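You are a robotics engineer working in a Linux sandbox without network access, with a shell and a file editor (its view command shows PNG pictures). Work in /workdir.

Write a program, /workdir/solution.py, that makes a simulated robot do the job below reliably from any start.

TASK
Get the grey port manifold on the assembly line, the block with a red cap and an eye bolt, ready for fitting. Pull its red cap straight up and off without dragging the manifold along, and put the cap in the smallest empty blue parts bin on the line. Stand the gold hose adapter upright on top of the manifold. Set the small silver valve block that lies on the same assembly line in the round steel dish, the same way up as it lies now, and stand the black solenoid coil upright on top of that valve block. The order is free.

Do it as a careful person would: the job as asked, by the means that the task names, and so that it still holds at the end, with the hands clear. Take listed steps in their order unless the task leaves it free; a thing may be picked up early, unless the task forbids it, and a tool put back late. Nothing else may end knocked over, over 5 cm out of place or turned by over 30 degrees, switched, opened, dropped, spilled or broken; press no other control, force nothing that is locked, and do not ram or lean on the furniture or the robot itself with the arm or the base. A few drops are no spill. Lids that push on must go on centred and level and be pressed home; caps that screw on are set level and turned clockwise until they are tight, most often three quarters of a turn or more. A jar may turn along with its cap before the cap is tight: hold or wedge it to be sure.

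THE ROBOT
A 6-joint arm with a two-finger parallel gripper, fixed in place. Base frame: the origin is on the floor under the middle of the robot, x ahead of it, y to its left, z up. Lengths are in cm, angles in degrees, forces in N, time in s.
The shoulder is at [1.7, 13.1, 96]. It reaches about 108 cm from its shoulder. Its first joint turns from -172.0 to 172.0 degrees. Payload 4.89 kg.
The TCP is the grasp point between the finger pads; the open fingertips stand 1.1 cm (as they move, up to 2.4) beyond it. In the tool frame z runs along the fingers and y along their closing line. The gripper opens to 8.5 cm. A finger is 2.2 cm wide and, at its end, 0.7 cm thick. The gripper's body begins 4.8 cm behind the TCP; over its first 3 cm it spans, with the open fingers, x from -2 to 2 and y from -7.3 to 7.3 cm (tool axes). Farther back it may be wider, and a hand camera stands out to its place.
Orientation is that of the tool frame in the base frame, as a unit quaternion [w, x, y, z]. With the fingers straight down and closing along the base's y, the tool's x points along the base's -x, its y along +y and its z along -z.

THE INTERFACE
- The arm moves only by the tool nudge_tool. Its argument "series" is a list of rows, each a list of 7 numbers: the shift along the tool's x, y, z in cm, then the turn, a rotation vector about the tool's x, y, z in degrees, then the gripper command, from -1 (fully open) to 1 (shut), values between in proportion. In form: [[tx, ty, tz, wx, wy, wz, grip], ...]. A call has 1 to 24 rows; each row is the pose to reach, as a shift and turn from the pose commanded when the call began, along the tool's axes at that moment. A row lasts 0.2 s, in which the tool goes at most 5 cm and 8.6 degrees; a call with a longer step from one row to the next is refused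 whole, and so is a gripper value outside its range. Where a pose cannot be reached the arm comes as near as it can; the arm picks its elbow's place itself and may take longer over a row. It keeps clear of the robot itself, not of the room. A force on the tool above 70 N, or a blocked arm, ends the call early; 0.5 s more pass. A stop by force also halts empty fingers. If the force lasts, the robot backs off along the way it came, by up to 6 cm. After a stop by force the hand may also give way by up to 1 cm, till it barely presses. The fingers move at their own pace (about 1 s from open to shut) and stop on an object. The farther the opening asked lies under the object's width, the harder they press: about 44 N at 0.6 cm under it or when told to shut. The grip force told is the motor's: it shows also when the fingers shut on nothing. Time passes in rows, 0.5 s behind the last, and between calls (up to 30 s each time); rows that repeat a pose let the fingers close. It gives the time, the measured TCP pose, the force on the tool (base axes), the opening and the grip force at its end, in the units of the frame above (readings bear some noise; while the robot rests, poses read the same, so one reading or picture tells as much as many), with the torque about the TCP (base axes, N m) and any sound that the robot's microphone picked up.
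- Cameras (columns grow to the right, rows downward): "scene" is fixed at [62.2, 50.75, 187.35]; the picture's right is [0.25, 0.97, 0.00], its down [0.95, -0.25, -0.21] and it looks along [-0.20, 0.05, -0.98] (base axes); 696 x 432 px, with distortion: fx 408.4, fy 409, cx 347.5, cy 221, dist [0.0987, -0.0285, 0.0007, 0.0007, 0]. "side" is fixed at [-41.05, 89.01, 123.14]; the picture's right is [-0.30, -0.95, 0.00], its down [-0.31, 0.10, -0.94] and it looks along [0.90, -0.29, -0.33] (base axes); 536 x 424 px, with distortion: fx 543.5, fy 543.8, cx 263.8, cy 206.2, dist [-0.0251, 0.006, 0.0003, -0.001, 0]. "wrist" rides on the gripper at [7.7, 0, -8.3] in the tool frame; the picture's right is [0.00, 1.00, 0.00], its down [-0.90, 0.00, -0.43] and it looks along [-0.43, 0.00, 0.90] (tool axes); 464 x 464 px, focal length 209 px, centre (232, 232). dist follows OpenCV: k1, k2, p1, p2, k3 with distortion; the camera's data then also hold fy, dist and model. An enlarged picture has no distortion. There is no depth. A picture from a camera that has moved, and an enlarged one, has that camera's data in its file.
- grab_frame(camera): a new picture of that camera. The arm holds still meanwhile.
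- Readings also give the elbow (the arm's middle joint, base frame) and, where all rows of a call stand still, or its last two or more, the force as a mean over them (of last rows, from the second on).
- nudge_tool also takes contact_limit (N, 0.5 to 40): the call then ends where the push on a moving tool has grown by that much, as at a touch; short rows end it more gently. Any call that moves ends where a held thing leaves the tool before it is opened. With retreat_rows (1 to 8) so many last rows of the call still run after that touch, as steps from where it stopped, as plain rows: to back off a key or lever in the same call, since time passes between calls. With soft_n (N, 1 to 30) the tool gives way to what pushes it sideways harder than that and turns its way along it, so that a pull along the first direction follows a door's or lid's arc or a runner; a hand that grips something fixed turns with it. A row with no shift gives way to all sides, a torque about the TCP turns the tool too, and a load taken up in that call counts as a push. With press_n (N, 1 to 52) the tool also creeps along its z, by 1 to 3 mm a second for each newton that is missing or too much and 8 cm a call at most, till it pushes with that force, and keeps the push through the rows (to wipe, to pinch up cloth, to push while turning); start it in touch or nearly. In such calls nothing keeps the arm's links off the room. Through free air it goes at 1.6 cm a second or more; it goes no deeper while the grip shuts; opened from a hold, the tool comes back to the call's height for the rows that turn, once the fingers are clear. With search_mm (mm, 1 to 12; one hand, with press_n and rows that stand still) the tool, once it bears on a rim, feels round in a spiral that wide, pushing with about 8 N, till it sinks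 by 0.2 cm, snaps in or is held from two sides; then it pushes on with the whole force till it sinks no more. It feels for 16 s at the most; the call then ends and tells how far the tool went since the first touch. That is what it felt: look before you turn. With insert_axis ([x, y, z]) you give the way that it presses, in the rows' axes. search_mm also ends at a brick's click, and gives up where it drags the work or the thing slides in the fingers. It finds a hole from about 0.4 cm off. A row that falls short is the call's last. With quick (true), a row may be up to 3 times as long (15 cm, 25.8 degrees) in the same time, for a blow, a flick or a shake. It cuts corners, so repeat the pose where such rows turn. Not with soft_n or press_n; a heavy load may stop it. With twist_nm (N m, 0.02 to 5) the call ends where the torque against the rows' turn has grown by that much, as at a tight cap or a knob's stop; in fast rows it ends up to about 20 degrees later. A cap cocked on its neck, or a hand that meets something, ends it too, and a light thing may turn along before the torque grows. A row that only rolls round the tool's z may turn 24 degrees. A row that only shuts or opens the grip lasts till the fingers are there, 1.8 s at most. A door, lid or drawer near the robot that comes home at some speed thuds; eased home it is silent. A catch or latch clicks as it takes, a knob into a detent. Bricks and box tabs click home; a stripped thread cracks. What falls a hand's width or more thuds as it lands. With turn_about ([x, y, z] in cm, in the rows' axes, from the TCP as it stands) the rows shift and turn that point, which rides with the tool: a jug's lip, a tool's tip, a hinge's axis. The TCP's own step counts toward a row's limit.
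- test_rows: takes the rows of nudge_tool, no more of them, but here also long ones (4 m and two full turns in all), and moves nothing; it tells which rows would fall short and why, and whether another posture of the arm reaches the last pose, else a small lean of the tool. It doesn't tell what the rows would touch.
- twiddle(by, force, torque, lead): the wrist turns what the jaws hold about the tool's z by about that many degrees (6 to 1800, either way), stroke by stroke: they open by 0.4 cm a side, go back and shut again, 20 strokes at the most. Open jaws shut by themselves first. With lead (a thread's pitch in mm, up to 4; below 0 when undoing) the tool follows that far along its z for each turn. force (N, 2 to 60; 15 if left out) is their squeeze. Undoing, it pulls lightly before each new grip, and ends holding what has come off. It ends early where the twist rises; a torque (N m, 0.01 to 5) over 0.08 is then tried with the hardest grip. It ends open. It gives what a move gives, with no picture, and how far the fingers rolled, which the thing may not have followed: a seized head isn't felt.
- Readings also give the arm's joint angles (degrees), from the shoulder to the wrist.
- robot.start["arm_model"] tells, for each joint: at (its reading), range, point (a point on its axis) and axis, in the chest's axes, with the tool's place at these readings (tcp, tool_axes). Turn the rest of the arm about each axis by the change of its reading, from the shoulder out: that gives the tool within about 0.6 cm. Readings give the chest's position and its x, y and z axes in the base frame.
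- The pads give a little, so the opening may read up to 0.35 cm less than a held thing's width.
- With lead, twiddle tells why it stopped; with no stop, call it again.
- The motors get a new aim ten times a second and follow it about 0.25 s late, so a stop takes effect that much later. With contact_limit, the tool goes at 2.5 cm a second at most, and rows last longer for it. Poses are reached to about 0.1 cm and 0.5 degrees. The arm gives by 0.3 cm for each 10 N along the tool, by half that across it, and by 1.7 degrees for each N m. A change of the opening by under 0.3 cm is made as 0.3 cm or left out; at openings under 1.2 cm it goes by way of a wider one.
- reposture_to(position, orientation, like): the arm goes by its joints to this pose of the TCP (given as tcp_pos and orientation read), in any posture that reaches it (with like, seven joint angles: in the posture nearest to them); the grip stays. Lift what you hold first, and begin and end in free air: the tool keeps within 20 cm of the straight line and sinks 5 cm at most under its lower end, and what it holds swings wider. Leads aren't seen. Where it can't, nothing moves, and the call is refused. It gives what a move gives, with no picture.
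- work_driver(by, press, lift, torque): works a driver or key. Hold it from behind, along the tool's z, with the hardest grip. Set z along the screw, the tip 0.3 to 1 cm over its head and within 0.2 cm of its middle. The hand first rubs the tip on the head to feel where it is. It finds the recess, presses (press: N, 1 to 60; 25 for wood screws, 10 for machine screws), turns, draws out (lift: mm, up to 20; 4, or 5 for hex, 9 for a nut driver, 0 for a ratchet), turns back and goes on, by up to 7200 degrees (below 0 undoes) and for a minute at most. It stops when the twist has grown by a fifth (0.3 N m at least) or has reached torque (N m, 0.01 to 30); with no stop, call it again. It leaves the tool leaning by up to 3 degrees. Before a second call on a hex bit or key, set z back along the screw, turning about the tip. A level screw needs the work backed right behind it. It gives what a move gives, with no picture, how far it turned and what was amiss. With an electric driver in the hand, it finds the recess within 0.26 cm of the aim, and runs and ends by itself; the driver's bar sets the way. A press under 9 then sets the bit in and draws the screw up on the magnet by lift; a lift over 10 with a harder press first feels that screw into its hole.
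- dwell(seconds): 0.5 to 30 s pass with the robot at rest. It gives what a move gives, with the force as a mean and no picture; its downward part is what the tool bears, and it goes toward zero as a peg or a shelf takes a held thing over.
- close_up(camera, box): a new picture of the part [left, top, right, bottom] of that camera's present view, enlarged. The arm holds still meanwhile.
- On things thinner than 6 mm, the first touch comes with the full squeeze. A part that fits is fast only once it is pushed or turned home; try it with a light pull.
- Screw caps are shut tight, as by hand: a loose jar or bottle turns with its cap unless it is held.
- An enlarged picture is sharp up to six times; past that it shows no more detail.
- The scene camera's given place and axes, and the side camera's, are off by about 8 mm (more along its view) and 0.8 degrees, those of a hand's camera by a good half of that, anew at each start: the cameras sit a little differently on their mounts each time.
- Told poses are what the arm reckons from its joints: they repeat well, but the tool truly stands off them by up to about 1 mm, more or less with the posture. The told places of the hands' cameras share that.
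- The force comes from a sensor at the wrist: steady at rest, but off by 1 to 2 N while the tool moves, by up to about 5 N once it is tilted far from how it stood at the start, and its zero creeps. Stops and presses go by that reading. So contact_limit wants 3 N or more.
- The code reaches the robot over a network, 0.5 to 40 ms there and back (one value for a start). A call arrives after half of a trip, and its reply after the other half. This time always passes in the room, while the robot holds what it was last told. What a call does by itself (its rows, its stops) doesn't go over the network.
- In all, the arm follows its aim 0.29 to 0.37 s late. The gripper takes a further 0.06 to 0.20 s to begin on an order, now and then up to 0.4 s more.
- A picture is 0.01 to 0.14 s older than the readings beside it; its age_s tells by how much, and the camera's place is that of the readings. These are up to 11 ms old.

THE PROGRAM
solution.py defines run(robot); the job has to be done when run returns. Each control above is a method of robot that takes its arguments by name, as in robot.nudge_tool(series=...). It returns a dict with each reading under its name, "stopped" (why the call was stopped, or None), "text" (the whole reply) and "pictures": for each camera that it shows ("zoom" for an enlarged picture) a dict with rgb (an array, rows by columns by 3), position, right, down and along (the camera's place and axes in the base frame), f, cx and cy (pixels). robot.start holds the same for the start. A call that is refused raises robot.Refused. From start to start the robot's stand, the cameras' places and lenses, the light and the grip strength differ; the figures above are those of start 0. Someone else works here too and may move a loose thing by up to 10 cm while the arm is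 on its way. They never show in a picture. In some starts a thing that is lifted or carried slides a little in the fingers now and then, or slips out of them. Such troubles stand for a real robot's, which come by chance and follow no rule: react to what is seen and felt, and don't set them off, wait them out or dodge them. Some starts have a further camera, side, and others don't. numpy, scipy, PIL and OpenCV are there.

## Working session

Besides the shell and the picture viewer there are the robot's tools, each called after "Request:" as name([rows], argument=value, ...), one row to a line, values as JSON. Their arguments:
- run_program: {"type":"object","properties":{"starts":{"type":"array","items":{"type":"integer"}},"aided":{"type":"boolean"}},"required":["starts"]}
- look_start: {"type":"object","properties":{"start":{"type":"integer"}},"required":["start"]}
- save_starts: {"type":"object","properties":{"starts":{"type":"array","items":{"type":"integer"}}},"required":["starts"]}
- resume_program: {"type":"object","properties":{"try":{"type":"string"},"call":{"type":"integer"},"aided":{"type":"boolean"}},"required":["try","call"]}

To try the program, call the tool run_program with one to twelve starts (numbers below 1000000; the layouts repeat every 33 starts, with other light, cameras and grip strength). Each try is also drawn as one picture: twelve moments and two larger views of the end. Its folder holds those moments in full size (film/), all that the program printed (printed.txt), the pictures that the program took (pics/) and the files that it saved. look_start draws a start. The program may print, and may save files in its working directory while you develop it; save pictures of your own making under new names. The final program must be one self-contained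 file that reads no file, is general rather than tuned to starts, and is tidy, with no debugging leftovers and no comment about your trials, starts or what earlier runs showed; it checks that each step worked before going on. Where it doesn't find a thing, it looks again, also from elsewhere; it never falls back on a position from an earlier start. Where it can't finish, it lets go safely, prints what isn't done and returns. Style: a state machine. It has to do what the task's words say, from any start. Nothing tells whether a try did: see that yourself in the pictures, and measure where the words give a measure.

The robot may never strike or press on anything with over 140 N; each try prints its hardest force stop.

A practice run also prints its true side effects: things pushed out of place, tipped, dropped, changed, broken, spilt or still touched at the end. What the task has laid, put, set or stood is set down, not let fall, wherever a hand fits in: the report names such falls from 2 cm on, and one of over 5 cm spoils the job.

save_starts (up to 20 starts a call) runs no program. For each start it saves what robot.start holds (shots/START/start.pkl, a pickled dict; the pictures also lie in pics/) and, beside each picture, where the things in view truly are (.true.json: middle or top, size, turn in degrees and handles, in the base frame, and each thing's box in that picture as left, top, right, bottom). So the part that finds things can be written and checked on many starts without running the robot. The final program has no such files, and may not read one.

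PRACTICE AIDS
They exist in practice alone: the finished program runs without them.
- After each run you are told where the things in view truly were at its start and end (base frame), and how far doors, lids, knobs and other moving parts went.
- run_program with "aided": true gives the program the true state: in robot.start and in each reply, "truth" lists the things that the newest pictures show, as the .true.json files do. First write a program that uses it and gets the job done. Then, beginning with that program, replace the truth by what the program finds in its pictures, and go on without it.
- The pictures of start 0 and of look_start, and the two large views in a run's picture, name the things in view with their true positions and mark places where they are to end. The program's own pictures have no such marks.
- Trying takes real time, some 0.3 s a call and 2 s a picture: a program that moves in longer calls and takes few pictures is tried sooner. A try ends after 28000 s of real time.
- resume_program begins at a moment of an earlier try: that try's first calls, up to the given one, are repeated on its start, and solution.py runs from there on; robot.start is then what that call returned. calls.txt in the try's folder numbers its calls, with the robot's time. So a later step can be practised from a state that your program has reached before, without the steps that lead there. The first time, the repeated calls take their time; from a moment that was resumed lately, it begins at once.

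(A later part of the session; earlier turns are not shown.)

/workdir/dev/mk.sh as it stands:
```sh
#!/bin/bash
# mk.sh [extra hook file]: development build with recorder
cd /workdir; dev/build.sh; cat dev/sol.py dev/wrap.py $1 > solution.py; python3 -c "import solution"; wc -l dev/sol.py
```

```bash
cd /workdir; cat src/a_head.py src/b_models.py
```

```text
"""Ready the port manifold, and stack the valve block and its coil in the steel dish.

Things are found by fitting simple solid models to the edges and colours in the wrist camera's
pictures. Grasps and paths are chosen by their clearance from what was found, and a state machine
runs the job. Lengths are in cm, angles in degrees, and poses are 4x4 matrices in the base frame.
"""
import functools
import itertools
from collections import Counter
from dataclasses import dataclass
from enum import Enum, auto

import cv2
import numpy as np
from scipy.ndimage import gaussian_filter1d
from scipy.optimize import least_squares
from scipy.spatial import ConvexHull
from scipy.spatial.transform import Rotation

X, Y, Z = np.eye(3)


class Trouble(Exception):
    """A step did not work as planned."""


# ---------------------------------------------------------------------------------- geometry

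def norm(v):
    return np.linalg.norm(v, axis=-1)


def unit(v):
    return v / np.maximum(norm(v), 1e-12)[..., None]


def turn(axis, degrees):
    return cv2.Rodrigues(np.radians(np.asarray(axis, float) * degrees))[0]


def turn_vector(rotation):
    return Rotation.from_matrix(rotation).as_rotvec(degrees=True)


def angle(a, b):
    return np.degrees(np.arctan2(norm(np.cross(a, b)), a @ b))


def swing(a, b):
    """The smallest rotation that takes direction a to b."""
    return turn(unit(np.cross(a, b) + 1e-9 * np.roll(a, 1)), angle(a, b))


def heading(v):
    return np.degrees(np.arctan2(v[1], v[0]))


def wrapped(degrees):
    return (degrees + 180) % 360 - 180


def frame(rotation=np.eye(3), position=(0, 0, 0)):
    pose = np.eye(4)
    pose[:3, :3], pose[:3, 3] = rotation, position
    return pose


def inverse(pose):
    return frame(pose[:3, :3].T, -pose[:3, :3].T @ pose[:3, 3])


def apply(pose, points):
    return np.asarray(points, float) @ pose[:3, :3].T + pose[:3, 3]


def shifted(pose, shift):
    return frame(pose[:3, :3], pose[:3, 3] + shift)


def spun(pose, rotation, centre):
    return frame(rotation, centre - rotation @ centre) @ pose


def apart(a, b):
    """The distance and the angle between two poses."""
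    return norm(a[:3, 3] - b[:3, 3]), norm(turn_vector(a[:3, :3].T @ b[:3, :3]))


def lattice(xs, ys, zs):
    return np.stack(np.meshgrid(xs, ys, zs, indexing="ij"), axis=-1).reshape(-1, 3).astype(float)


def circle(radius, sides=14, centre=(0, 0)):
    a = np.arange(sides) * 2 * np.pi / sides
    return np.c_[np.cos(a), np.sin(a)] * radius + centre


def rectangle(length, width, corner=0.0, steps=3):
    """Outline of a rectangle whose corners are rounded in so many straight steps."""
    arc = np.linspace(0, np.pi / 2, steps + 1)
    quarter = np.c_[np.cos(arc), np.sin(arc)] * corner + [length / 2 - corner, width / 2 - corner]
    half = np.vstack([quarter, quarter[::-1] * (-1, 1)])
    return np.vstack([half, -half])


def loft(*layers, axes=(0, 1, 2)):
    """Corner points of outlines stacked at given heights: (outline, height), ..."""
    points = np.vstack([np.c_[outline, np.full(len(outline), z)] for outline, z in layers])
    return points[:, axes]


class Solid:
    """A convex piece of a thing."""

    def __init__(self, points, colour="grey"):
        self.colour = colour
        self.hull = hull = ConvexHull(points)
        self.corners = hull.points[hull.vertices]
        self.triangles = hull.points[hull.simplices]
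        self.planes = np.unique(hull.equations.round(4), axis=0)

    def edges(self):
        """Yields the two ends of each edge and the normals of the two faces that meet in it."""
        normals = self.hull.equations[:, :3]
        for i, neighbours in enumerate(self.hull.neighbors):
            for k, j in enumerate(neighbours):
                if j > i and normals[i] @ normals[j] < 0.9999:
                    yield (*np.delete(self.triangles[i], k, axis=0), normals[i], normals[j])

    def skin(self):
        """Its corners, and points about a centimetre apart all over its faces."""
        weights = np.array([(i, j, 10 - i - j) for i in range(11) for j in range(11 - i)]) / 10
        points = (weights @ self.triangles).reshape(-1, 3)
        return np.vstack([self.corners, points[np.unique(points // 1.2, True, axis=0)[1]]])

    def distance(self, points):
        """How far the points lie outside (a lower bound), or, if negative, inside."""
        return (points @ self.planes[:, :3].T + self.planes[:, 3]).max(axis=1)

    def crossed(self, starts, ends):
        """Which of the segments run through the solid."""
        height = starts @ self.planes[:, :3].T + self.planes[:, 3]
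        rate = (ends - starts) @ self.planes[:, :3].T
        at = -height / np.where(np.abs(rate) < 1e-9, 1e-9, rate)
        enter = np.where(rate <= -1e-9, at, 0).max(axis=1, initial=0)
        leave = np.where(rate > -1e-9, at, 1).min(axis=1, initial=1)
        return enter < leave


# ---------------------------------------------------------------------------------- the things

COLOURS = ("red", "gold", "blue", "black")


@dataclass
class Mark:
    """A round hole or spot in a face."""
    centre: tuple
    normal: np.ndarray
    radius: float
    colour: str = "grey"


@dataclass
class Pinch:
    """A place where the finger pads can close on a thing."""
    point: tuple
    axis: np.ndarray
    width: float
    depth: float = 1.6      # how far the fingertips go past the point; this centres the pads on it


@dataclass(eq=False)
class Model:
    """A thing's shape in its own frame, whose origin is the middle of its foot."""
    name: str
    solids: list
    marks: list = ()
    pinches: list = ()
    walls: list = ()        # what a hollow thing is made of
    deck: float = None      # the height at which other things stand in it or on it
    ups: tuple = (Z,)       # its directions that may point up, as far as they differ to the eye
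    period: int = 360       # the turn after which it looks the same; 0 if it is round
    likeness: int = 360     # the turn after which it looks much the same
    reversible: bool = False    # whether it looks the same upside down
    spacing: float = 0.25   # between the points of its edges
    slack: float = 0.11     # how far its edges may lie from the true ones

    def __post_init__(self):
        self.body = self.walls or self.solids
        self.corners = np.vstack([solid.corners for solid in self.solids])
        self.skin = np.vstack([solid.skin() for solid in self.solids])
        self.middle = Z * self.corners[:, 2].max() / 2
        self.radius = norm(self.corners - self.middle).max()
        whole = Solid(self.corners - self.middle)
        normals, offsets = whole.planes[:, :3], whole.planes[:, 3:]
        self.sides = normals[whole.distance(-offsets * normals) < 0.003]    # it can rest on these
        edges, patches = [], []
        for index, solid in enumerate(self.solids):
            for a, b, left, right in solid.edges():
                count = int(norm(b - a) / self.spacing + 0.6)
                edges += [(a + (b - a) * (k + 0.5) / count, unit(b - a), left, right,
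                           unit(left + right), index, solid.colour) for k in range(count)]
            if solid.colour in COLOURS:
                patches += [(triangle.mean(axis=0), plane[:3], index, COLOURS.index(solid.colour))
                            for triangle, plane in zip(solid.triangles, solid.hull.equations)]
        for mark in self.marks:
            centre, u = np.array(mark.centre, float), np.roll(mark.normal, 1)
            index = np.argmin([abs(solid.distance(centre[None])[0]) for solid in self.solids])
            for c, s in circle(1.0, max(8, int(2 * np.pi * mark.radius / self.spacing))):
                outward = c * u + s * np.cross(mark.normal, u)
                edges.append((centre + mark.radius * outward, np.cross(mark.normal, outward),
                              mark.normal, mark.normal, outward, index, mark.colour))
        self.edges = [np.array(column) for column in zip(*edges)]
        self.patches = [np.array(column) for column in zip(*patches)]

    def rested(self, up, yaw=0):
        """Its pose when it rests on the origin with about that one of its directions up."""
        rotation = turn(Z, yaw) @ swing(-self.sides[np.argmin(self.sides @ up)], Z)
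        position = -rotation @ self.middle
        position[2] = -(self.corners @ rotation[2]).min()
        return frame(rotation, position)

    def settled(self, pose, floor):
        """The pose of resting on a floor of that height that comes nearest to this one."""
        up = pose[2, :3]
        yaw = turn_vector(pose[:3, :3] @ self.rested(up)[:3, :3].T)[2]
        return shifted(self.rested(up, yaw), (*apply(pose, self.middle)[:2], floor))

    def stances(self, ups=(Z,)):
        """Its poses of rest on the origin, with these directions up, that differ to the eye."""
        return [self.rested(up, yaw) for up in ups
                for yaw in range(0, max(self.period, 1) if up[2] else 360, 15)]

    def turns(self, up):
        """How many quarter turns in the fingers it takes from that direction up to upright."""
        direct = any(abs(pinch.axis @ up) + abs(pinch.axis[2]) < 0.3 for pinch in self.pinches)
        return round(angle(up, Z) / 90) + (not direct)


def hollow(foot, rim, height, deck):
    """The floor and the walls of a vessel with these outlines."""
    sides = [[k - 1, k] for k in range(len(rim))]
    return [Solid(loft((foot, 0), (foot, deck)))] + [
        Solid(loft((foot[s], 0), (0.9 * foot[s], 0), (rim[s], height), (0.85 * rim[s], height)))
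        for s in sides]


def round_pinches(height, width):
    return [Pinch((0, 0, height), np.append(axis, 0), width, 1.0) for axis in circle(1.0, 24)[:12]]


def bin_solids(length, width, height):
    rim, lip = rectangle(length, width, 1.0), height - 0.9
    foot = rectangle(length - 0.75 * height, width - 0.75 * height, 0.8)
    return [loft((rim, lip), (rim, height)), loft((foot, 0), (0.88 * rim, lip))]


def bin_model(length, width, height):
    foot = rectangle(length - 0.6 * height, width - 0.6 * height, steps=0)
    return Model("parts bin", [Solid(p, "blue") for p in bin_solids(length, width, height)],
                 walls=hollow(foot, rectangle(length, width, steps=0), height, BIN_FLOOR),
                 deck=BIN_FLOOR, period=180, spacing=0.5, slack=0.35)


BIN_FLOOR = 0.3
EYE, PORT = (-3.3, 0.0), np.array([3.0, 0.0, 5.6])  # the manifold's eye bolt and its capped port

MANIFOLD = Model("manifold", [
    Solid(loft((rectangle(12, 9, 0.7), 0), (rectangle(11.9, 8.9, 0.7), 5.6))),
    Solid(loft((circle(1.3, centre=EYE), 5.6), (circle(0.8, centre=EYE), 6.6))),
    Solid(loft(*[(circle(r, 16, (EYE[0], 8.95)), y)
                 for r, y in ((2.1, -0.55), (2.5, -0.25), (2.5, 0.25), (2.1, 0.55))],
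               axes=(0, 2, 1))),
], deck=5.6, spacing=0.4)

CAP = Model("red cap", [
    Solid(loft((circle(1.65), 0), (circle(1.65), 0.35)), "red"),
    Solid(loft((circle(1.33), 0.35), (circle(1.24), 2.2)), "red"),
], pinches=round_pinches(1.4, 3.3) + [Pinch((0, 0, 1.1), Z, 2.2, 1.0)],
    ups=(Z, -Z, Y), period=0, spacing=0.2)

ADAPTER = Model("hose adapter", [
    Solid(loft((circle(1.53, 6), 0), (circle(1.53, 6), 1.1)), "gold"),
    Solid(loft((circle(1.0), 1.1), (circle(1.0), 3.05), (circle(0.68), 3.8)), "gold"),
], [Mark((0, 0, 3.8), Z, 0.5)], round_pinches(2.5, 2.1), ups=(Z, -Z, Y), period=60, spacing=0.15)

COIL = Model("solenoid coil", [
    Solid(loft(*[(rectangle(side, side, 0.7), z)
                 for side, z in ((4.15, 0), (4.4, 0.13), (4.4, 5.07), (4.15, 5.2))]), "black"),
    Solid(loft((rectangle(2.8, 2.8, 0.15, 1), -2.2), (rectangle(2.7, 2.7, 0.15, 1), -3.35),
               axes=(0, 2, 1)) + 2.6 * Z),
], pinches=[Pinch((0, 0, 2.6), X, 4.4), Pinch((0, -0.6, 2.6), Y, 5.6), Pinch((0, 0, 2.6), Z, 5.2)],
    ups=(Z, X, Y, -Y), likeness=90, reversible=True)

BLOCK = Model("valve block", [
    Solid(loft((rectangle(7, 5, 0.3, 1), 0), (rectangle(7, 5, 0.3, 1), 5))),
    Solid(loft(*[(circle(1.2, 6, (0, 2.6)), x) for x in (-4.1, -3.5)], axes=(2, 0, 1)), "gold"),
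], [Mark((x, 0, 5), Z, 0.57, "black") for x in (-1.3, 1.3)]
    + [Mark((x, y, 5), Z, 0.3) for x in (-2.7, 2.7) for y in (-1.7, 1.7)],
    [Pinch((0, 0, 2.5), axis, 5.0) for axis in (Y, Z)],
    deck=5.0, ups=(Z, -Z, Y, -Y, X, -X), likeness=180)

DISH = Model("steel dish", [Solid(loft((circle(6.6, 32), 0), (circle(7.4, 32), 4.15)))],
             [Mark((0, 0, 1.4), Z, 6.28)], walls=hollow(circle(6.8, 16), circle(7.6, 16), 4.2, 1.4),
             deck=1.4, period=0, spacing=0.4, slack=0.15)


# ---------------------------------------------------------------------------------- the hand

FULL_OPENING, FINGER_WIDTH = 8.5, 2.2
THROAT = 4.7    # how far in from the fingertips a wide thing can go before it meets the linkage
FINGERS_DOWN = np.diag([-1.0, 1.0, -1.0])


def hand_rotation(yaw, tilt, roll=0.0):
    """Fingers down, the camera behind them as seen along the yaw, the wrist tilted back."""
    return turn(Z, yaw) @ turn(Y, -tilt) @ turn(X, roll) @ FINGERS_DOWN


def hand_angles(poses):
    """Yaw, tilt and roll of the hand, for one pose or for many."""
    x, y, z = (poses[..., :3, :3] @ FINGERS_DOWN).T
    return np.array([heading(x), np.degrees(np.arcsin(x[2].clip(-1, 1))), heading((z[2], y[2]))])


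def fingertip(opening):
    """How far the fingertips stand beyond the TCP: they swing forward as they shut."""
    return 5.715 * np.sqrt(1 - (0.645 - (FULL_OPENING - opening) / 11.43) ** 2) - 3.27


@functools.lru_cache(None)
def hand_model(opening):
    """Fingers, linkage, body, wrist and, last, the camera, in the tool frame."""
    y, z = opening / 2, fingertip(opening)
    crank = (6.2 - 0.08 * (FULL_OPENING - opening), -8.7 + 0.28 * (FULL_OPENING - opening))

    def link(half_width, *joints):
        outline = np.vstack([circle(0.55, 8, joint) for joint in joints])
        return loft((outline, -half_width), (outline, half_width), axes=(2, 0, 1))

    finger = [lattice((-FINGER_WIDTH / 2, FINGER_WIDTH / 2), (y, y + 0.75), (z - 3.75, z)),
              link(1.35, (y + 0.9, z - 2.2), (y + 0.75, z - 4.45), (y + 2.55, z - 5.1)),
              link(1.95, (y + 0.75, z - 4.45), (1.3, -7.75)),
              link(1.35, (y + 2.55, z - 5.1), crank)]
    body = [loft((rectangle(4.0, 5.0), -4.8), (rectangle(4.0, 7.8), -6.7), (circle(3.9, 12), -10)),
            loft((circle(3.9, 12), -10), (circle(4.2, 12), -18)),
            loft((circle(5.5, 6), -18), (circle(5.5, 6), -30)),
            lattice((-6.2, -3.5), (-1.8, 1.8), (-12.0, -8.3)),
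            lattice(*[(-1.4, 1.4)] * 3) @ turn(Y, -25).T + (8.3, 0, -9.6)]
    return Model("hand", [Solid(p) for p in finger + [f * (1, -1, 1) for f in finger] + body],
                 spacing=9)
```

```bash
cd /workdir; cat src/c_vision.py; dev/mk.sh
```

```text
# ---------------------------------------------------------------------------------- seeing

DIRECTIONS = 8      # of edges, told apart in a search
GOOD_FIT = 0.62     # the score from which a thing counts as seen


def unscreened(points, eye, screens):
    """Which points have none of the screens between them and the eye."""
    seen = np.ones(len(points), bool)
    for pose, solids in screens:
        local, origin = apply(inverse(pose), points), apply(inverse(pose), eye)
        local += 0.15 * unit(origin - local)
        for solid in solids:
            seen &= ~solid.crossed(local, origin)
    return seen


class View:
    """One picture, with its camera and with the screens: posed solids that may hide things."""

    def __init__(self, picture, mount=np.eye(4), screens=()):
        self.told = frame(np.c_[picture["right"], picture["down"], picture["along"]],
                          picture["position"])
        self.mount, self.screens = mount, screens
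        self.focal, self.centre = picture["f"], np.array([picture["cx"], picture["cy"]]) - 0.5
        rgb = cv2.GaussianBlur(picture["rgb"].astype(np.float32), (0, 0), 0.7)
        self.size = np.array(rgb.shape[1::-1])
        self.tone, light = np.log(rgb + 20), rgb.mean(axis=2)
        r, g, b = np.moveaxis(rgb / (rgb.sum(axis=2, keepdims=True) + 25), 2, 0)
        red = np.minimum(r - g - 0.15, r - b + 0.15) / 0.15
        strengths = {"red": red,
                     "gold": np.minimum((np.minimum(g, r - 0.04) - b - 0.05) / 0.1, 2 - red),
                     "blue": (b - r - 0.08) / 0.16,
                     "black": (0.55 - light / np.percentile(light, 90)) / 0.3}
        self.colour = np.clip(np.dstack([strengths[c] for c in COLOURS]), 0, 1).astype(np.float32)

    @property
    def camera(self):
        return self.told @ self.mount

    @property
    def eye(self):
        return self.camera[:3, 3]

    def project(self, points):
        local = apply(inverse(self.camera), points)
        return local[..., :2] / np.maximum(local[..., 2:], 1e-3) * self.focal + self.centre

    def ray(self, pixel):
        return unit(self.camera[:3, :3] @ np.append(pixel - self.centre, self.focal))

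    def sees(self, points):
        """Which points lie in the picture with no screen before them."""
        pixels = self.project(points)
        inside = ((pixels >= 2) & (pixels < self.size - 3)).all(axis=-1)
        return inside & unscreened(points, self.eye, self.screens)

    @staticmethod
    def sample(image, pixels):
        return cv2.remap(image, np.clip(pixels, -9, 9999).astype(np.float32), None,
                         cv2.INTER_LINEAR, borderMode=cv2.BORDER_REPLICATE)

    def blobs(self, colour, least):
        """The pixels of each patch of a colour, the largest first."""
        mask = (self.colour[..., COLOURS.index(colour)] > 0.5).astype(np.uint8)
        count, labels, stats, _ = cv2.connectedComponentsWithStats(mask)
        blobs = [np.argwhere(labels == k)[:, ::-1] for k in range(1, count) if stats[k, 4] >= least]
        return sorted(blobs, key=len, reverse=True)

    def features(self, tolerance):
        """For each pixel: the edges within the tolerance, by direction, and then its colours."""
        dx, dy = (cv2.Sobel(self.tone, -1, *order) / 8 for order in ((1, 0), (0, 1)))
        energy = (dx * dx + dy * dy).mean(axis=2)
        twice = np.arctan2((-2 * dx * dy).mean(axis=2), (dy * dy - dx * dx).mean(axis=2))
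        disc = cv2.getStructuringElement(cv2.MORPH_ELLIPSE, (2 * tolerance + 1,) * 2)
        strength = energy / (energy + 0.018 ** 2)
        edges = [cv2.dilate(strength * np.cos(twice - a).clip(0) ** 2, disc)
                 for a in np.arange(DIRECTIONS) * 2 * np.pi / DIRECTIONS]
        edges = np.dstack([cv2.blur(edge, (3, 3)) for edge in edges])
        return np.dstack([edges - 0.6 * edges.mean(axis=2, keepdims=True), self.colour])


def unhidden(model, points, owner, eye):
    """Which of the model's points are not behind another part of it, seen from the eye."""
    seen = np.ones(len(points), bool)
    for index, solid in enumerate(model.solids):
        seen &= (owner == index) | ~solid.crossed(points + 0.03 * unit(eye - points), eye)
    return seen


def outline(model, pose, eye):
    """The model's edges that show from the eye: points, tangents, outward directions, and the
    index of the colour that ends at each, or -1."""
    points, tangents, left, right, outward, owner, colours = model.edges
    eye = apply(inverse(pose), eye)
    sight = unit(eye - points)
    facing = np.c_[(left * sight).sum(axis=1), (right * sight).sum(axis=1)] > 0.02
    bend = (left * right).sum(axis=1)
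    border = (facing.sum(axis=1) == 1) | (facing[:, 0] & (bend > 0.9999))
    crease = facing.all(axis=1) & (bend < 0.55) & (colours != "blue")
    seen = (border | crease) & unhidden(model, points, owner, eye)
    colour = (colours[:, None] == COLOURS) @ np.arange(1, len(COLOURS) + 1) - 1
    for index, solid in enumerate(model.solids):
        if solid.colour in COLOURS:
            backed = solid.crossed(points + 0.05 * outward, points - 30 * sight) & (owner != index)
            seen &= ~(border & backed & (colours == solid.colour))
    return (apply(pose, points[seen]), tangents[seen] @ pose[:3, :3].T,
            outward[seen] @ pose[:3, :3].T, np.where(border, colour, -1)[seen])


def tints(model, pose, eye):
    """Points on the model's coloured faces that show from the eye, and their colours' indices."""
    if not model.patches:
        return np.zeros((0, 3)), np.zeros(0, int)
    points, normals, owner, colours = model.patches
    eye = apply(inverse(pose), eye)
    seen = ((normals * unit(eye - points)).sum(axis=1) > 0.3) & unhidden(model, points, owner, eye)
    return apply(pose, points[seen]), colours[seen]


class EdgeMatch:
    """The edges that a picture has near the outline of a model at a pose."""

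    def __init__(self, view, model, pose, reach):
        points, tangents, outward, colour = outline(model, pose, view.eye)
        seen = view.sees(points) & view.sees(points + 0.15 * outward)
        self.count = seen.sum()
        self.share, self.usable = self.count / max(len(seen), 1), self.count >= 8
        if not self.usable:
            return
        self.points, colour = points[seen], colour[seen]
        pixels = view.project(self.points)
        slope = np.dstack([view.project(self.points + 0.01 * a) - pixels for a in (X, Y, Z)]) * 100
        along = unit(np.einsum("nij,nj->ni", slope, tangents[seen]))
        across = along[:, ::-1] * (1, -1)
        across *= np.sign(np.einsum("ni,nij,nj->n", across, slope, outward[seen]) + 1e-9)[:, None]
        gradient = np.einsum("ni,nij->nj", across, slope)
        scale = norm(gradient)[:, None]
        self.gradient, self.pixel = unit(gradient), 1 / np.median(scale)

        step = max(0.7 * self.pixel, 0.02)
        offsets = np.arange(-int(reach / step) - 4, int(reach / step) + 5) * step
        lines = pixels[:, None] + offsets[:, None] * (across * scale)[:, None]
        sideways = (along * scale)[:, None] * max(self.pixel, 0.04)

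        def slopes(image):
            profile = sum(view.sample(image, lines + k * sideways) for k in range(-2, 3)) / 5
            return gaussian_filter1d(profile, 1.0, axis=1, order=1)

        plain = np.sqrt((slopes(view.tone) ** 2).mean(axis=2)) / 0.012
        tinted = -slopes(view.colour)[np.arange(len(colour)), :, colour] / 0.06
        response = np.where((colour >= 0)[:, None], tinted, plain)
        before, here, after = response[:, :-2], response[:, 1:-1], response[:, 2:]
        peak = (here > before) & (here >= after) & (here > 0)
        fine = 0.5 * (before - after) / np.minimum(before - 2 * here + after, -1e-6)
        self.offsets = offsets[1:-1] + np.where(peak, fine, 0) * step
        self.strength = np.where(peak, here ** 2 / (here ** 2 + 1), 0)

    def pull(self, expected, spread):
        """For each point, the offset of its likely edge, and how far to trust that."""
        spread = max(spread, 0.7 * self.pixel)
        weights = self.strength * np.exp(-0.5 * ((self.offsets - expected[:, None]) / spread) ** 2)
        total = weights.sum(axis=1) + 1e-9
        return (weights * self.offsets).sum(axis=1) / total, total / (total + 0.2)


@dataclass
class Fit:
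    pose: np.ndarray
    score: float    # how much of what should show of the model does, 0 to 1
    share: float    # how much of its outline is in view
    count: int      # how many points of its outline are in view

    @property
    def evidence(self):
        """Of two good fits, this favours the one that explains more."""
        return (self.score - 0.5) * self.count


def rate(views, model, pose):
    """How well the views bear out the model at the pose."""
    scores, shares, count = [], [], 0
    for view in views:
        match, score = EdgeMatch(view, model, pose, model.slack + 0.1), 0.0
        if match.usable:
            near = np.abs(match.offsets) < max(model.slack, 1.1 * match.pixel)
            score = np.minimum(1, 1.5 * (match.strength * near).max(axis=1)).mean()
            points, colours = tints(model, pose, view.eye)
            seen = view.sees(points)
            if seen.sum() >= 3:
                values = view.sample(view.colour, view.project(points[seen])[None])[0]
                score *= min(1, (values[np.arange(seen.sum()), colours[seen]] > 0.4).mean() / 0.8)
        scores.append(score)
        shares.append(match.share)
        count += match.count
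    return Fit(pose, np.dot(scores, shares) / (sum(shares) + 1e-9), np.mean(shares), count)


RESTING = (3, 3, 0, 0, 0, 30)
UPRIGHT = (3, 3, 3, 0, 0, 30)
FREE = (3, 3, 3, 30, 30, 30)
MOUNT_PLAY = (0.5, 0.5, 0.5, 0.6, 0.6, 0.6)


def fit(views, model, pose, play=RESTING, axes=np.eye(3), reach=0.8, calibrate=False):
    """Draws the model onto the edges in the views. The play says how far it may shift along and
    turn about the axes. To calibrate, the camera's mount is fitted too, and set in the views."""
    play = np.r_[play, np.multiply(MOUNT_PLAY, calibrate)] + 1e-4
    play[[3, 4, 5, 9, 10, 11]] *= np.pi / 180
    prior, gone = np.diag(play ** -2.0), np.zeros(12)
    if model.period == 0:
        spin = pose[:3, 2] @ axes
        prior[3:6, 3:6] += 1e6 * np.outer(spin, spin)
    for spread in np.geomspace(reach / 2, model.slack / 2, 9 if calibrate else 5):
        middle, terms = apply(pose, model.middle), []
        for view in views:
            match = EdgeMatch(view, model, pose, 2.5 * spread)
            if match.usable:
                g, points, lens = match.gradient, match.points, view.camera[:3, :3]
                terms.append((match, np.c_[g @ axes, np.cross(points - middle, g) @ axes,
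                                           -g @ lens, -np.cross(points - view.eye, g) @ lens]))
        step = np.zeros(12)
        for _ in range(5):
            matrix, vector = prior.copy(), -prior @ gone
            for match, rows in terms:
                offset, trust = match.pull(rows @ step, spread)
                weighted = rows.T * trust / (0.1 + spread) ** 2
                matrix += weighted @ rows
                vector += weighted @ offset
            step = np.linalg.solve(matrix, vector)
        gone += step
        pose = shifted(spun(pose, turn(axes @ step[3:6], 180 / np.pi), middle), axes @ step[:3])
        if calibrate:
            for view in views:
                view.mount = view.mount @ frame(turn(step[9:], 180 / np.pi), step[6:9])
    return rate(views, model, pose)


def search(view, model, stances, places, keep=6):
    """The likeliest poses of the model, in any of the stances at any of the places."""
    places = places[view.sees(places + model.middle)]
    if not len(places):
        return []
    features = view.features(max(1, round(0.4 * view.focal / np.median(norm(places - view.eye)))))
    tiles, found = np.unique(places // 12, axis=0, return_inverse=True)[1].ravel(), []
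    for tile, stance in itertools.product(range(tiles.max() + 1), stances):
        here = places[tiles == tile]
        pose, shifts = shifted(stance, here.mean(axis=0)), here - here.mean(axis=0)

        def mean_feature(points, channels):
            some = np.linspace(0, len(points) - 1, min(len(points), 60)).astype(int)
            pixels = view.project(points[some] + shifts[:, None]).round().clip(0, view.size - 1)
            columns, rows = pixels.astype(int).T
            return features[rows, columns, channels[some, None]].mean(axis=0)

        points, tangents, _, _ = outline(model, pose, view.eye)
        slant = heading((view.project(points + 0.05 * tangents) - view.project(points)).T)
        score = mean_feature(points, (slant * DIRECTIONS / 180).round().astype(int) % DIRECTIONS)
        points, colours = tints(model, pose, view.eye)
        if len(points) >= 3:
            score *= 0.3 + 0.9 * mean_feature(points, DIRECTIONS + colours)
        found.append((score.max(), shifted(pose, shifts[score.argmax()])))
    best = []
    for _, pose in sorted(found, key=lambda entry: -entry[0]):
        gaps = (apart(pose, other) for other in best)
        if len(best) < keep and all(shift > 1.5 or twist > 25 for shift, twist in gaps):
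            best.append(pose)
    return best
1542 dev/sol.py
```

Request:
run_program(starts=[29,30,31,32,33,34,35,36,37,38,39], aided=true)

```text
start 29: the program ran to its end; ended at 284 s after 303 calls; force stops 0; side effects: none; picture: runs/021_start29/film.png
truly, at the start (base frame, cm): port manifold middle [62.0, 20.0, 80.8], turned 0.0 degrees; port cap middle [65.0, 20.0, 84.7], turned 0.0 degrees; parts bin middle [76.5, 40.5, 81.0], turned 0.0 degrees; hose adapter middle [56.0, 5.0, 79.9], turned 0.0 degrees; valve block middle [79.3, -21.4, 80.5], turned 20.0 degrees; steel parts dish middle [56.0, -23.0, 80.1], turned 0.0 degrees; new solenoid coil middle [58.0, -6.6, 80.6], turned 0.0 degrees; lifting eye bolt middle [58.7, 20.0, 85.6], turned 0.0 degrees; ball bearing middle [77.3, -3.4, 78.9], turned 0.0 degrees; ring spanner middle [71.8, -17.5, 78.5], turned 70.0 degrees; pump body middle [91.0, 12.1, 90.7], turned -93.0 degrees; assembly line stop button middle [36.5, 6.0, 76.5], slid to 0.0 (shut 0.0, open 1.0); pump body middle [91.8, -20.0, 90.7], turned -90.0 degrees
truly, at the end (base frame, cm): port manifold middle [62.0, 20.0, 80.8], turned 0.0 degrees; port cap middle [76.6, 40.6, 79.4], turned -30.0 degrees; parts bin middle [76.5, 40.5, 81.0], turned 0.0 degrees; hose adapter middle [64.4, 19.9, 85.5], turned 0.0 degrees; valve block middle [56.1, -23.0, 81.9], turned 15.0 degrees; steel parts dish middle [56.0, -23.0, 80.1], turned 0.0 degrees; new solenoid coil middle [56.2, -23.6, 87.0], turned 15.0 degrees; ring spanner middle [71.8, -17.5, 78.5], turned 70.0 degrees
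truly, parts that move: assembly line stop button slides from 0 (shut) to 10 (open) mm: 0 at the start, 0 to 0 on the way, 0 at the end
All done.

start 30: the program ran to its end; ended at 282 s after 313 calls; force stops 0; side effects: none; picture: runs/021_start30/film.png
truly, at the start (base frame, cm): port manifold middle [62.0, 20.0, 80.8], turned 0.0 degrees; port cap middle [65.0, 20.0, 84.7], turned 0.0 degrees; parts bin middle [76.5, 40.5, 81.0], turned 0.0 degrees; hose adapter middle [56.0, 5.0, 79.9], turned 0.0 degrees; valve block middle [79.3, -21.4, 80.5], turned 20.0 degrees; steel parts dish middle [56.0, -23.0, 80.1], turned 0.0 degrees; new solenoid coil middle [58.0, -6.6, 80.6], turned 0.0 degrees; lifting eye bolt middle [58.7, 20.0, 85.6], turned 0.0 degrees; ball bearing middle [77.3, -3.4, 78.9], turned 0.0 degrees; assembly line stop button middle [36.5, 6.0, 76.5], slid to 0.0 (shut 0.0, open 1.0); pump body middle [91.0, 12.1, 90.7], turned -93.0 degrees; ring spanner middle [71.8, -17.5, 78.5], turned 70.0 degrees
truly, at the end (base frame, cm): port manifold middle [62.0, 20.0, 80.8], turned 0.0 degrees; port cap middle [76.4, 40.6, 79.4], turned 15.0 degrees; parts bin middle [76.5, 40.5, 81.0], turned 0.0 degrees; hose adapter middle [64.4, 20.0, 85.5], turned 1.0 degrees; valve block middle [55.7, -23.1, 81.9], turned 15.0 degrees; steel parts dish middle [56.0, -23.0, 80.1], turned 0.0 degrees; new solenoid coil middle [55.7, -23.7, 87.0], turned 14.0 degrees; ring spanner middle [71.8, -17.5, 78.5], turned 70.0 degrees
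truly, parts that move: assembly line stop button slides from 0 (shut) to 10 (open) mm: 0 at the start, 0 to 0 on the way, 0 at the end
All done.

start 31: the program ran to its end; ended at 682 s after 637 calls; force stops 0; side effects: new coil tipped; picture: runs/021_start31/film.png
truly, at the start (base frame, cm): port manifold middle [62.0, 20.0, 80.8], turned 0.0 degrees; port cap middle [65.0, 20.0, 84.7], turned 0.0 degrees; parts bin middle [76.5, 40.5, 81.0], turned 0.0 degrees; hose adapter middle [56.0, 5.0, 79.9], turned 0.0 degrees; valve block middle [79.3, -21.4, 80.5], turned 20.0 degrees; steel parts dish middle [56.0, -23.0, 80.1], turned 0.0 degrees; new solenoid coil middle [58.0, -6.6, 80.6], turned 0.0 degrees; ring spanner middle [71.8, -17.5, 78.5], turned 70.0 degrees; ball bearing middle [77.3, -3.4, 78.9], turned 0.0 degrees; lifting eye bolt middle [58.7, 20.0, 85.6], turned 0.0 degrees; pump body middle [91.8, -20.0, 90.7], turned -90.0 degrees
truly, at the end (base frame, cm): port manifold middle [62.0, 20.0, 80.8], turned 0.0 degrees; port cap middle [76.5, 40.4, 79.4], turned 15.0 degrees; parts bin middle [76.5, 40.5, 81.0], turned 0.0 degrees; hose adapter middle [64.5, 19.9, 85.5], turned 0.0 degrees; valve block middle [56.0, -23.1, 81.9], turned 15.0 degrees; steel parts dish middle [56.0, -23.0, 80.1], turned 0.0 degrees; new solenoid coil middle [64.4, -8.4, 80.2], turned -180.0 degrees; ring spanner middle [71.8, -17.5, 78.5], turned 70.0 degrees; ball bearing middle [77.3, -3.4, 78.9], turned 0.0 degrees
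truly, parts that move: assembly line stop button slides from 0 (shut) to 10 (open) mm: 0 at the start, 0 to 0 on the way, 0 at the end
Setback in APPROACH: the hose adapter is no longer where it was.
Setback in CARRY: it slipped out of the fingers.
Setback in LIFT: the solenoid coil slid in the fingers.
Setback in GRIP: the fingers did not close on the solenoid coil.
Setback in GRIP: the fingers did not close on the solenoid coil.
Setback in GRIP: the fingers did not close on the solenoid coil.
Setback in GRIP: the fingers did not close on the solenoid coil.
Setback in APPROACH: the solenoid coil is no longer where it was.
Setback in GRIP: the fingers did not close on the solenoid coil.
Setback in GRIP: the fingers did not close on the solenoid coil.
Setback in GRIP: the fingers did not close on the solenoid coil.
Setback in GRIP: the fingers did not close on the solenoid coil.
Not done: the coil onto the valve block.

start 32: the program ran to its end; ended at 322 s after 338 calls; force stops 0; side effects: none; picture: runs/021_start32/film.png
truly, at the start (base frame, cm): port manifold middle [62.0, 20.0, 80.8], turned 0.0 degrees; port cap middle [65.0, 20.0, 84.7], turned 0.0 degrees; parts bin middle [76.5, 40.5, 81.0], turned 0.0 degrees; hose adapter middle [56.0, 5.0, 79.9], turned 0.0 degrees; valve block middle [79.3, -21.4, 80.5], turned 20.0 degrees; steel parts dish middle [56.0, -23.0, 80.1], turned 0.0 degrees; new solenoid coil middle [58.0, -6.6, 80.6], turned 0.0 degrees; lifting eye bolt middle [58.7, 20.0, 85.6], turned 0.0 degrees; assembly line stop button middle [36.5, 6.0, 76.5], slid to 0.0 (shut 0.0, open 1.0)
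truly, at the end (base frame, cm): port manifold middle [62.0, 20.0, 80.8], turned 0.0 degrees; port cap middle [75.4, 40.6, 79.4], turned -29.0 degrees; parts bin middle [76.5, 40.5, 81.0], turned 0.0 degrees; hose adapter middle [64.3, 20.0, 85.5], turned 0.0 degrees; valve block middle [55.9, -22.9, 81.9], turned 30.0 degrees; steel parts dish middle [56.0, -23.0, 80.1], turned 0.0 degrees; new solenoid coil middle [56.2, -23.4, 87.0], turned 30.0 degrees; ring spanner middle [71.8, -17.5, 78.5], turned 70.0 degrees; ball bearing middle [77.3, -3.4, 78.9], turned 0.0 degrees
truly, parts that move: assembly line stop button slides from 0 (shut) to 10 (open) mm: 0 at the start, 0 to 0 on the way, 0 at the end
Setback in CARRY: it slipped out of the fingers.
All done.

start 33: the program ran to its end; ended at 276 s after 303 calls; force stops 0; side effects: none; picture: runs/021_start33/film.png
truly, at the start (base frame, cm): port manifold middle [33.2, 61.5, 80.8], turned 45.0 degrees; port cap middle [35.4, 63.6, 84.7], turned 45.0 degrees; parts bin middle [29.0, 86.2, 81.0], turned 45.0 degrees; hose adapter middle [39.6, 46.7, 79.9], turned 45.0 degrees; valve block middle [74.8, 44.5, 80.5], turned 65.0 degrees; steel parts dish middle [59.4, 26.9, 80.1], turned 45.0 degrees; new solenoid coil middle [49.2, 39.9, 80.6], turned 45.0 degrees; assembly line stop button middle [25.1, 33.6, 76.5], slid to 0.0 (shut 0.0, open 1.0); lifting eye bolt middle [30.9, 59.2, 85.6], turned 45.0 degrees
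truly, at the end (base frame, cm): port manifold middle [33.2, 61.5, 80.8], turned 45.0 degrees; port cap middle [29.0, 86.3, 79.4], turned 61.0 degrees; parts bin middle [29.0, 86.2, 81.0], turned 45.0 degrees; hose adapter middle [34.9, 63.3, 85.5], turned 45.0 degrees; valve block middle [59.3, 26.7, 81.9], turned 60.0 degrees; steel parts dish middle [59.4, 26.9, 80.1], turned 45.0 degrees; new solenoid coil middle [59.8, 26.3, 87.0], turned 59.0 degrees; ring spanner middle [66.7, 41.9, 78.5], turned 115.0 degrees; ball bearing middle [60.6, 55.8, 78.9], turned 45.0 degrees
truly, parts that move: assembly line stop button slides from 0 (shut) to 10 (open) mm: 0 at the start, 0 to 0 on the way, 0 at the end
All done.

start 34: the program ran to its end; ended at 366 s after 378 calls; force stops 0; side effects: none; picture: runs/021_start34/film.png
truly, at the start (base frame, cm): port manifold middle [62.0, 10.0, 80.8], turned 0.0 degrees; port cap middle [65.0, 10.0, 84.7], turned 0.0 degrees; parts bin middle [76.5, 30.5, 81.0], turned 0.0 degrees; hose adapter middle [56.0, -5.0, 79.9], turned 0.0 degrees; valve block middle [79.3, -31.4, 80.5], turned 20.0 degrees; steel parts dish middle [56.0, -33.0, 80.1], turned 0.0 degrees; new solenoid coil middle [58.0, -16.6, 80.6], turned 0.0 degrees; lifting eye bolt middle [58.7, 10.0, 85.6], turned 0.0 degrees
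truly, at the end (base frame, cm): port manifold middle [62.0, 10.0, 80.8], turned 0.0 degrees; port cap middle [75.4, 30.5, 79.4], turned 26.0 degrees; parts bin middle [76.5, 30.5, 81.0], turned 0.0 degrees; hose adapter middle [64.4, 10.1, 85.5], turned -15.0 degrees; valve block middle [55.8, -33.1, 81.9], turned 15.0 degrees; steel parts dish middle [56.0, -33.0, 80.1], turned 0.0 degrees; new solenoid coil middle [55.9, -33.7, 87.0], turned 16.0 degrees; ring spanner middle [71.8, -27.5, 78.5], turned 70.0 degrees
truly, parts that move: assembly line stop button slides from 0 (shut) to 10 (open) mm: 0 at the start, 0 to 0 on the way, 0 at the end
Setback in APPROACH: the hose adapter is no longer where it was.
Setback in LIFT: the solenoid coil slid in the fingers.
All done.

start 35: the program ran to its end; ended at 287 s after 302 calls; force stops 0; side effects: none; picture: runs/021_start35/film.png
truly, at the start (base frame, cm): port manifold middle [62.0, 20.0, 80.8], turned 0.0 degrees; port cap middle [65.0, 20.0, 84.7], turned 0.0 degrees; parts bin middle [76.5, 40.5, 81.0], turned 0.0 degrees; hose adapter middle [56.0, 5.0, 79.9], turned 0.0 degrees; valve block middle [79.3, -21.4, 80.5], turned 20.0 degrees; steel parts dish middle [56.0, -23.0, 80.1], turned 0.0 degrees; new solenoid coil middle [58.0, -6.6, 80.6], turned 0.0 degrees; lifting eye bolt middle [58.7, 20.0, 85.6], turned 0.0 degrees; assembly line stop button middle [36.5, 6.0, 76.5], slid to 0.0 (shut 0.0, open 1.0)
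truly, at the end (base frame, cm): port manifold middle [62.0, 20.0, 80.8], turned 0.0 degrees; port cap middle [75.2, 40.5, 79.4], turned 30.0 degrees; parts bin middle [76.5, 40.5, 81.0], turned 0.0 degrees; hose adapter middle [64.3, 20.0, 85.5], turned 0.0 degrees; valve block middle [55.8, -22.9, 81.9], turned 15.0 degrees; steel parts dish middle [56.0, -23.0, 80.1], turned 0.0 degrees; new solenoid coil middle [55.8, -23.5, 87.0], turned 14.0 degrees; ring spanner middle [71.8, -17.5, 78.5], turned 70.0 degrees; ball bearing middle [77.3, -3.4, 78.9], turned 0.0 degrees
truly, parts that move: assembly line stop button slides from 0 (shut) to 10 (open) mm: 0 at the start, 0 to 0 on the way, 0 at the end
All done.

start 36: the program ran to its end; ended at 289 s after 301 calls; force stops 0; side effects: none; picture: runs/021_start36/film.png
truly, at the start (base frame, cm): port manifold middle [33.2, 61.5, 80.8], turned 45.0 degrees; port cap middle [35.4, 63.6, 84.7], turned 45.0 degrees; parts bin middle [29.0, 86.2, 81.0], turned 45.0 degrees; hose adapter middle [39.6, 46.7, 79.9], turned 45.0 degrees; valve block middle [74.8, 44.5, 80.5], turned 65.0 degrees; steel parts dish middle [59.4, 26.9, 80.1], turned 45.0 degrees; new solenoid coil middle [49.2, 39.9, 80.6], turned 45.0 degrees; lifting eye bolt middle [30.9, 59.2, 85.6], turned 45.0 degrees
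truly, at the end (base frame, cm): port manifold middle [33.2, 61.5, 80.8], turned 45.0 degrees; port cap middle [29.0, 86.3, 79.4], turned 29.0 degrees; parts bin middle [29.0, 86.3, 81.0], turned 45.0 degrees; hose adapter middle [34.9, 63.2, 85.5], turned 45.0 degrees; valve block middle [59.2, 26.6, 81.9], turned 60.0 degrees; steel parts dish middle [59.4, 26.9, 80.1], turned 45.0 degrees; new solenoid coil middle [59.7, 26.3, 87.0], turned 60.0 degrees; ring spanner middle [66.7, 41.9, 78.5], turned 115.0 degrees
truly, parts that move: assembly line stop button slides from 0 (shut) to 10 (open) mm: 0 at the start, 0 to 0 on the way, 0 at the end
All done.

start 37: the program ran to its end; ended at 282 s after 309 calls; force stops 0; side effects: none; picture: runs/021_start37/film.png
truly, at the start (base frame, cm): port manifold middle [62.0, 10.0, 80.8], turned 0.0 degrees; port cap middle [65.0, 10.0, 84.7], turned 0.0 degrees; parts bin middle [76.5, 30.5, 81.0], turned 0.0 degrees; hose adapter middle [56.0, -5.0, 79.9], turned 0.0 degrees; valve block middle [79.3, -31.4, 80.5], turned 20.0 degrees; steel parts dish middle [56.0, -33.0, 80.1], turned 0.0 degrees; new solenoid coil middle [58.0, -16.6, 80.6], turned 0.0 degrees; lifting eye bolt middle [58.7, 10.0, 85.6], turned 0.0 degrees; assembly line stop button middle [36.5, -4.0, 76.5], slid to 0.0 (shut 0.0, open 1.0)
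truly, at the end (base frame, cm): port manifold middle [62.0, 10.0, 80.8], turned 0.0 degrees; port cap middle [76.4, 30.4, 79.4], turned 29.0 degrees; parts bin middle [76.5, 30.5, 81.0], turned 0.0 degrees; hose adapter middle [64.4, 10.0, 85.5], turned 0.0 degrees; valve block middle [55.9, -32.9, 81.9], turned 15.0 degrees; steel parts dish middle [56.0, -33.0, 80.1], turned 0.0 degrees; new solenoid coil middle [56.0, -33.5, 87.0], turned 15.0 degrees; ring spanner middle [71.8, -27.5, 78.5], turned 70.0 degrees; ball bearing middle [77.3, -13.4, 78.9], turned 0.0 degrees
truly, parts that move: assembly line stop button slides from 0 (shut) to 10 (open) mm: 0 at the start, 0 to 0 on the way, 0 at the end
All done.

start 38: the program ran to its end; ended at 289 s after 302 calls; force stops 0; side effects: none; picture: runs/021_start38/film.png
truly, at the start (base frame, cm): port manifold middle [62.0, 20.0, 80.8], turned 0.0 degrees; port cap middle [65.0, 20.0, 84.7], turned 0.0 degrees; parts bin middle [76.5, 40.5, 81.0], turned 0.0 degrees; hose adapter middle [56.0, 5.0, 79.9], turned 0.0 degrees; valve block middle [79.3, -21.4, 80.5], turned 20.0 degrees; steel parts dish middle [56.0, -23.0, 80.1], turned 0.0 degrees; new solenoid coil middle [58.0, -6.6, 80.6], turned 0.0 degrees; lifting eye bolt middle [58.7, 20.0, 85.6], turned 0.0 degrees
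truly, at the end (base frame, cm): port manifold middle [62.0, 20.0, 80.8], turned 0.0 degrees; port cap middle [76.5, 40.4, 79.4], turned 30.0 degrees; parts bin middle [76.5, 40.5, 81.0], turned 0.0 degrees; hose adapter middle [64.4, 20.0, 85.5], turned 0.0 degrees; valve block middle [56.0, -23.0, 81.9], turned 15.0 degrees; steel parts dish middle [56.0, -23.0, 80.1], turned 0.0 degrees; new solenoid coil middle [56.0, -23.5, 87.0], turned 15.0 degrees; ring spanner middle [71.8, -17.5, 78.5], turned 70.0 degrees; ball bearing middle [77.3, -3.4, 78.9], turned 0.0 degrees
truly, parts that move: assembly line stop button slides from 0 (shut) to 10 (open) mm: 0 at the start, 0 to 0 on the way, 0 at the end
All done.

start 39: the program ran to its end; ended at 223 s after 354 calls; force stops 0; side effects: none; picture: runs/021_start39/film.png
truly, at the start (base frame, cm): port manifold middle [33.2, 61.5, 80.8], turned 45.0 degrees; port cap middle [35.4, 63.6, 84.7], turned 45.0 degrees; parts bin middle [29.0, 86.2, 81.0], turned 45.0 degrees; hose adapter middle [39.6, 46.7, 79.9], turned 45.0 degrees; valve block middle [74.8, 44.5, 80.5], turned 65.0 degrees; steel parts dish middle [59.4, 26.9, 80.1], turned 45.0 degrees; new solenoid coil middle [49.2, 39.9, 80.6], turned 45.0 degrees; lifting eye bolt middle [30.9, 59.2, 85.6], turned 45.0 degrees; assembly line stop button middle [25.1, 33.6, 76.5], slid to 0.0 (shut 0.0, open 1.0); ring spanner middle [66.7, 41.9, 78.5], turned 115.0 degrees; ball bearing middle [60.6, 55.8, 78.9], turned 45.0 degrees
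truly, at the end (base frame, cm): port manifold middle [33.2, 61.5, 80.8], turned 45.0 degrees; port cap middle [28.1, 85.3, 79.4], turned 74.0 degrees; parts bin middle [29.0, 86.2, 81.0], turned 45.0 degrees; hose adapter middle [34.9, 63.3, 85.5], turned 46.0 degrees; valve block middle [74.8, 44.5, 80.5], turned 65.0 degrees; steel parts dish middle [59.4, 26.9, 80.1], turned 45.0 degrees; new solenoid coil middle [49.2, 39.9, 80.6], turned 45.0 degrees; lifting eye bolt middle [30.9, 59.2, 85.6], turned 45.0 degrees
truly, parts that move: assembly line stop button slides from 0 (shut) to 10 (open) mm: 0 at the start, 0 to 0 on the way, 0 at the end
Setback in APPROACH: the hose adapter is no longer where it was.
Setback in LOCATE: there is no clear way for the hand.
Setback in LOCATE: there is no clear way for the hand.
Setback in LOCATE: there is no clear way for the hand.
Not done: the valve block into the dish; the coil onto the valve block.
```

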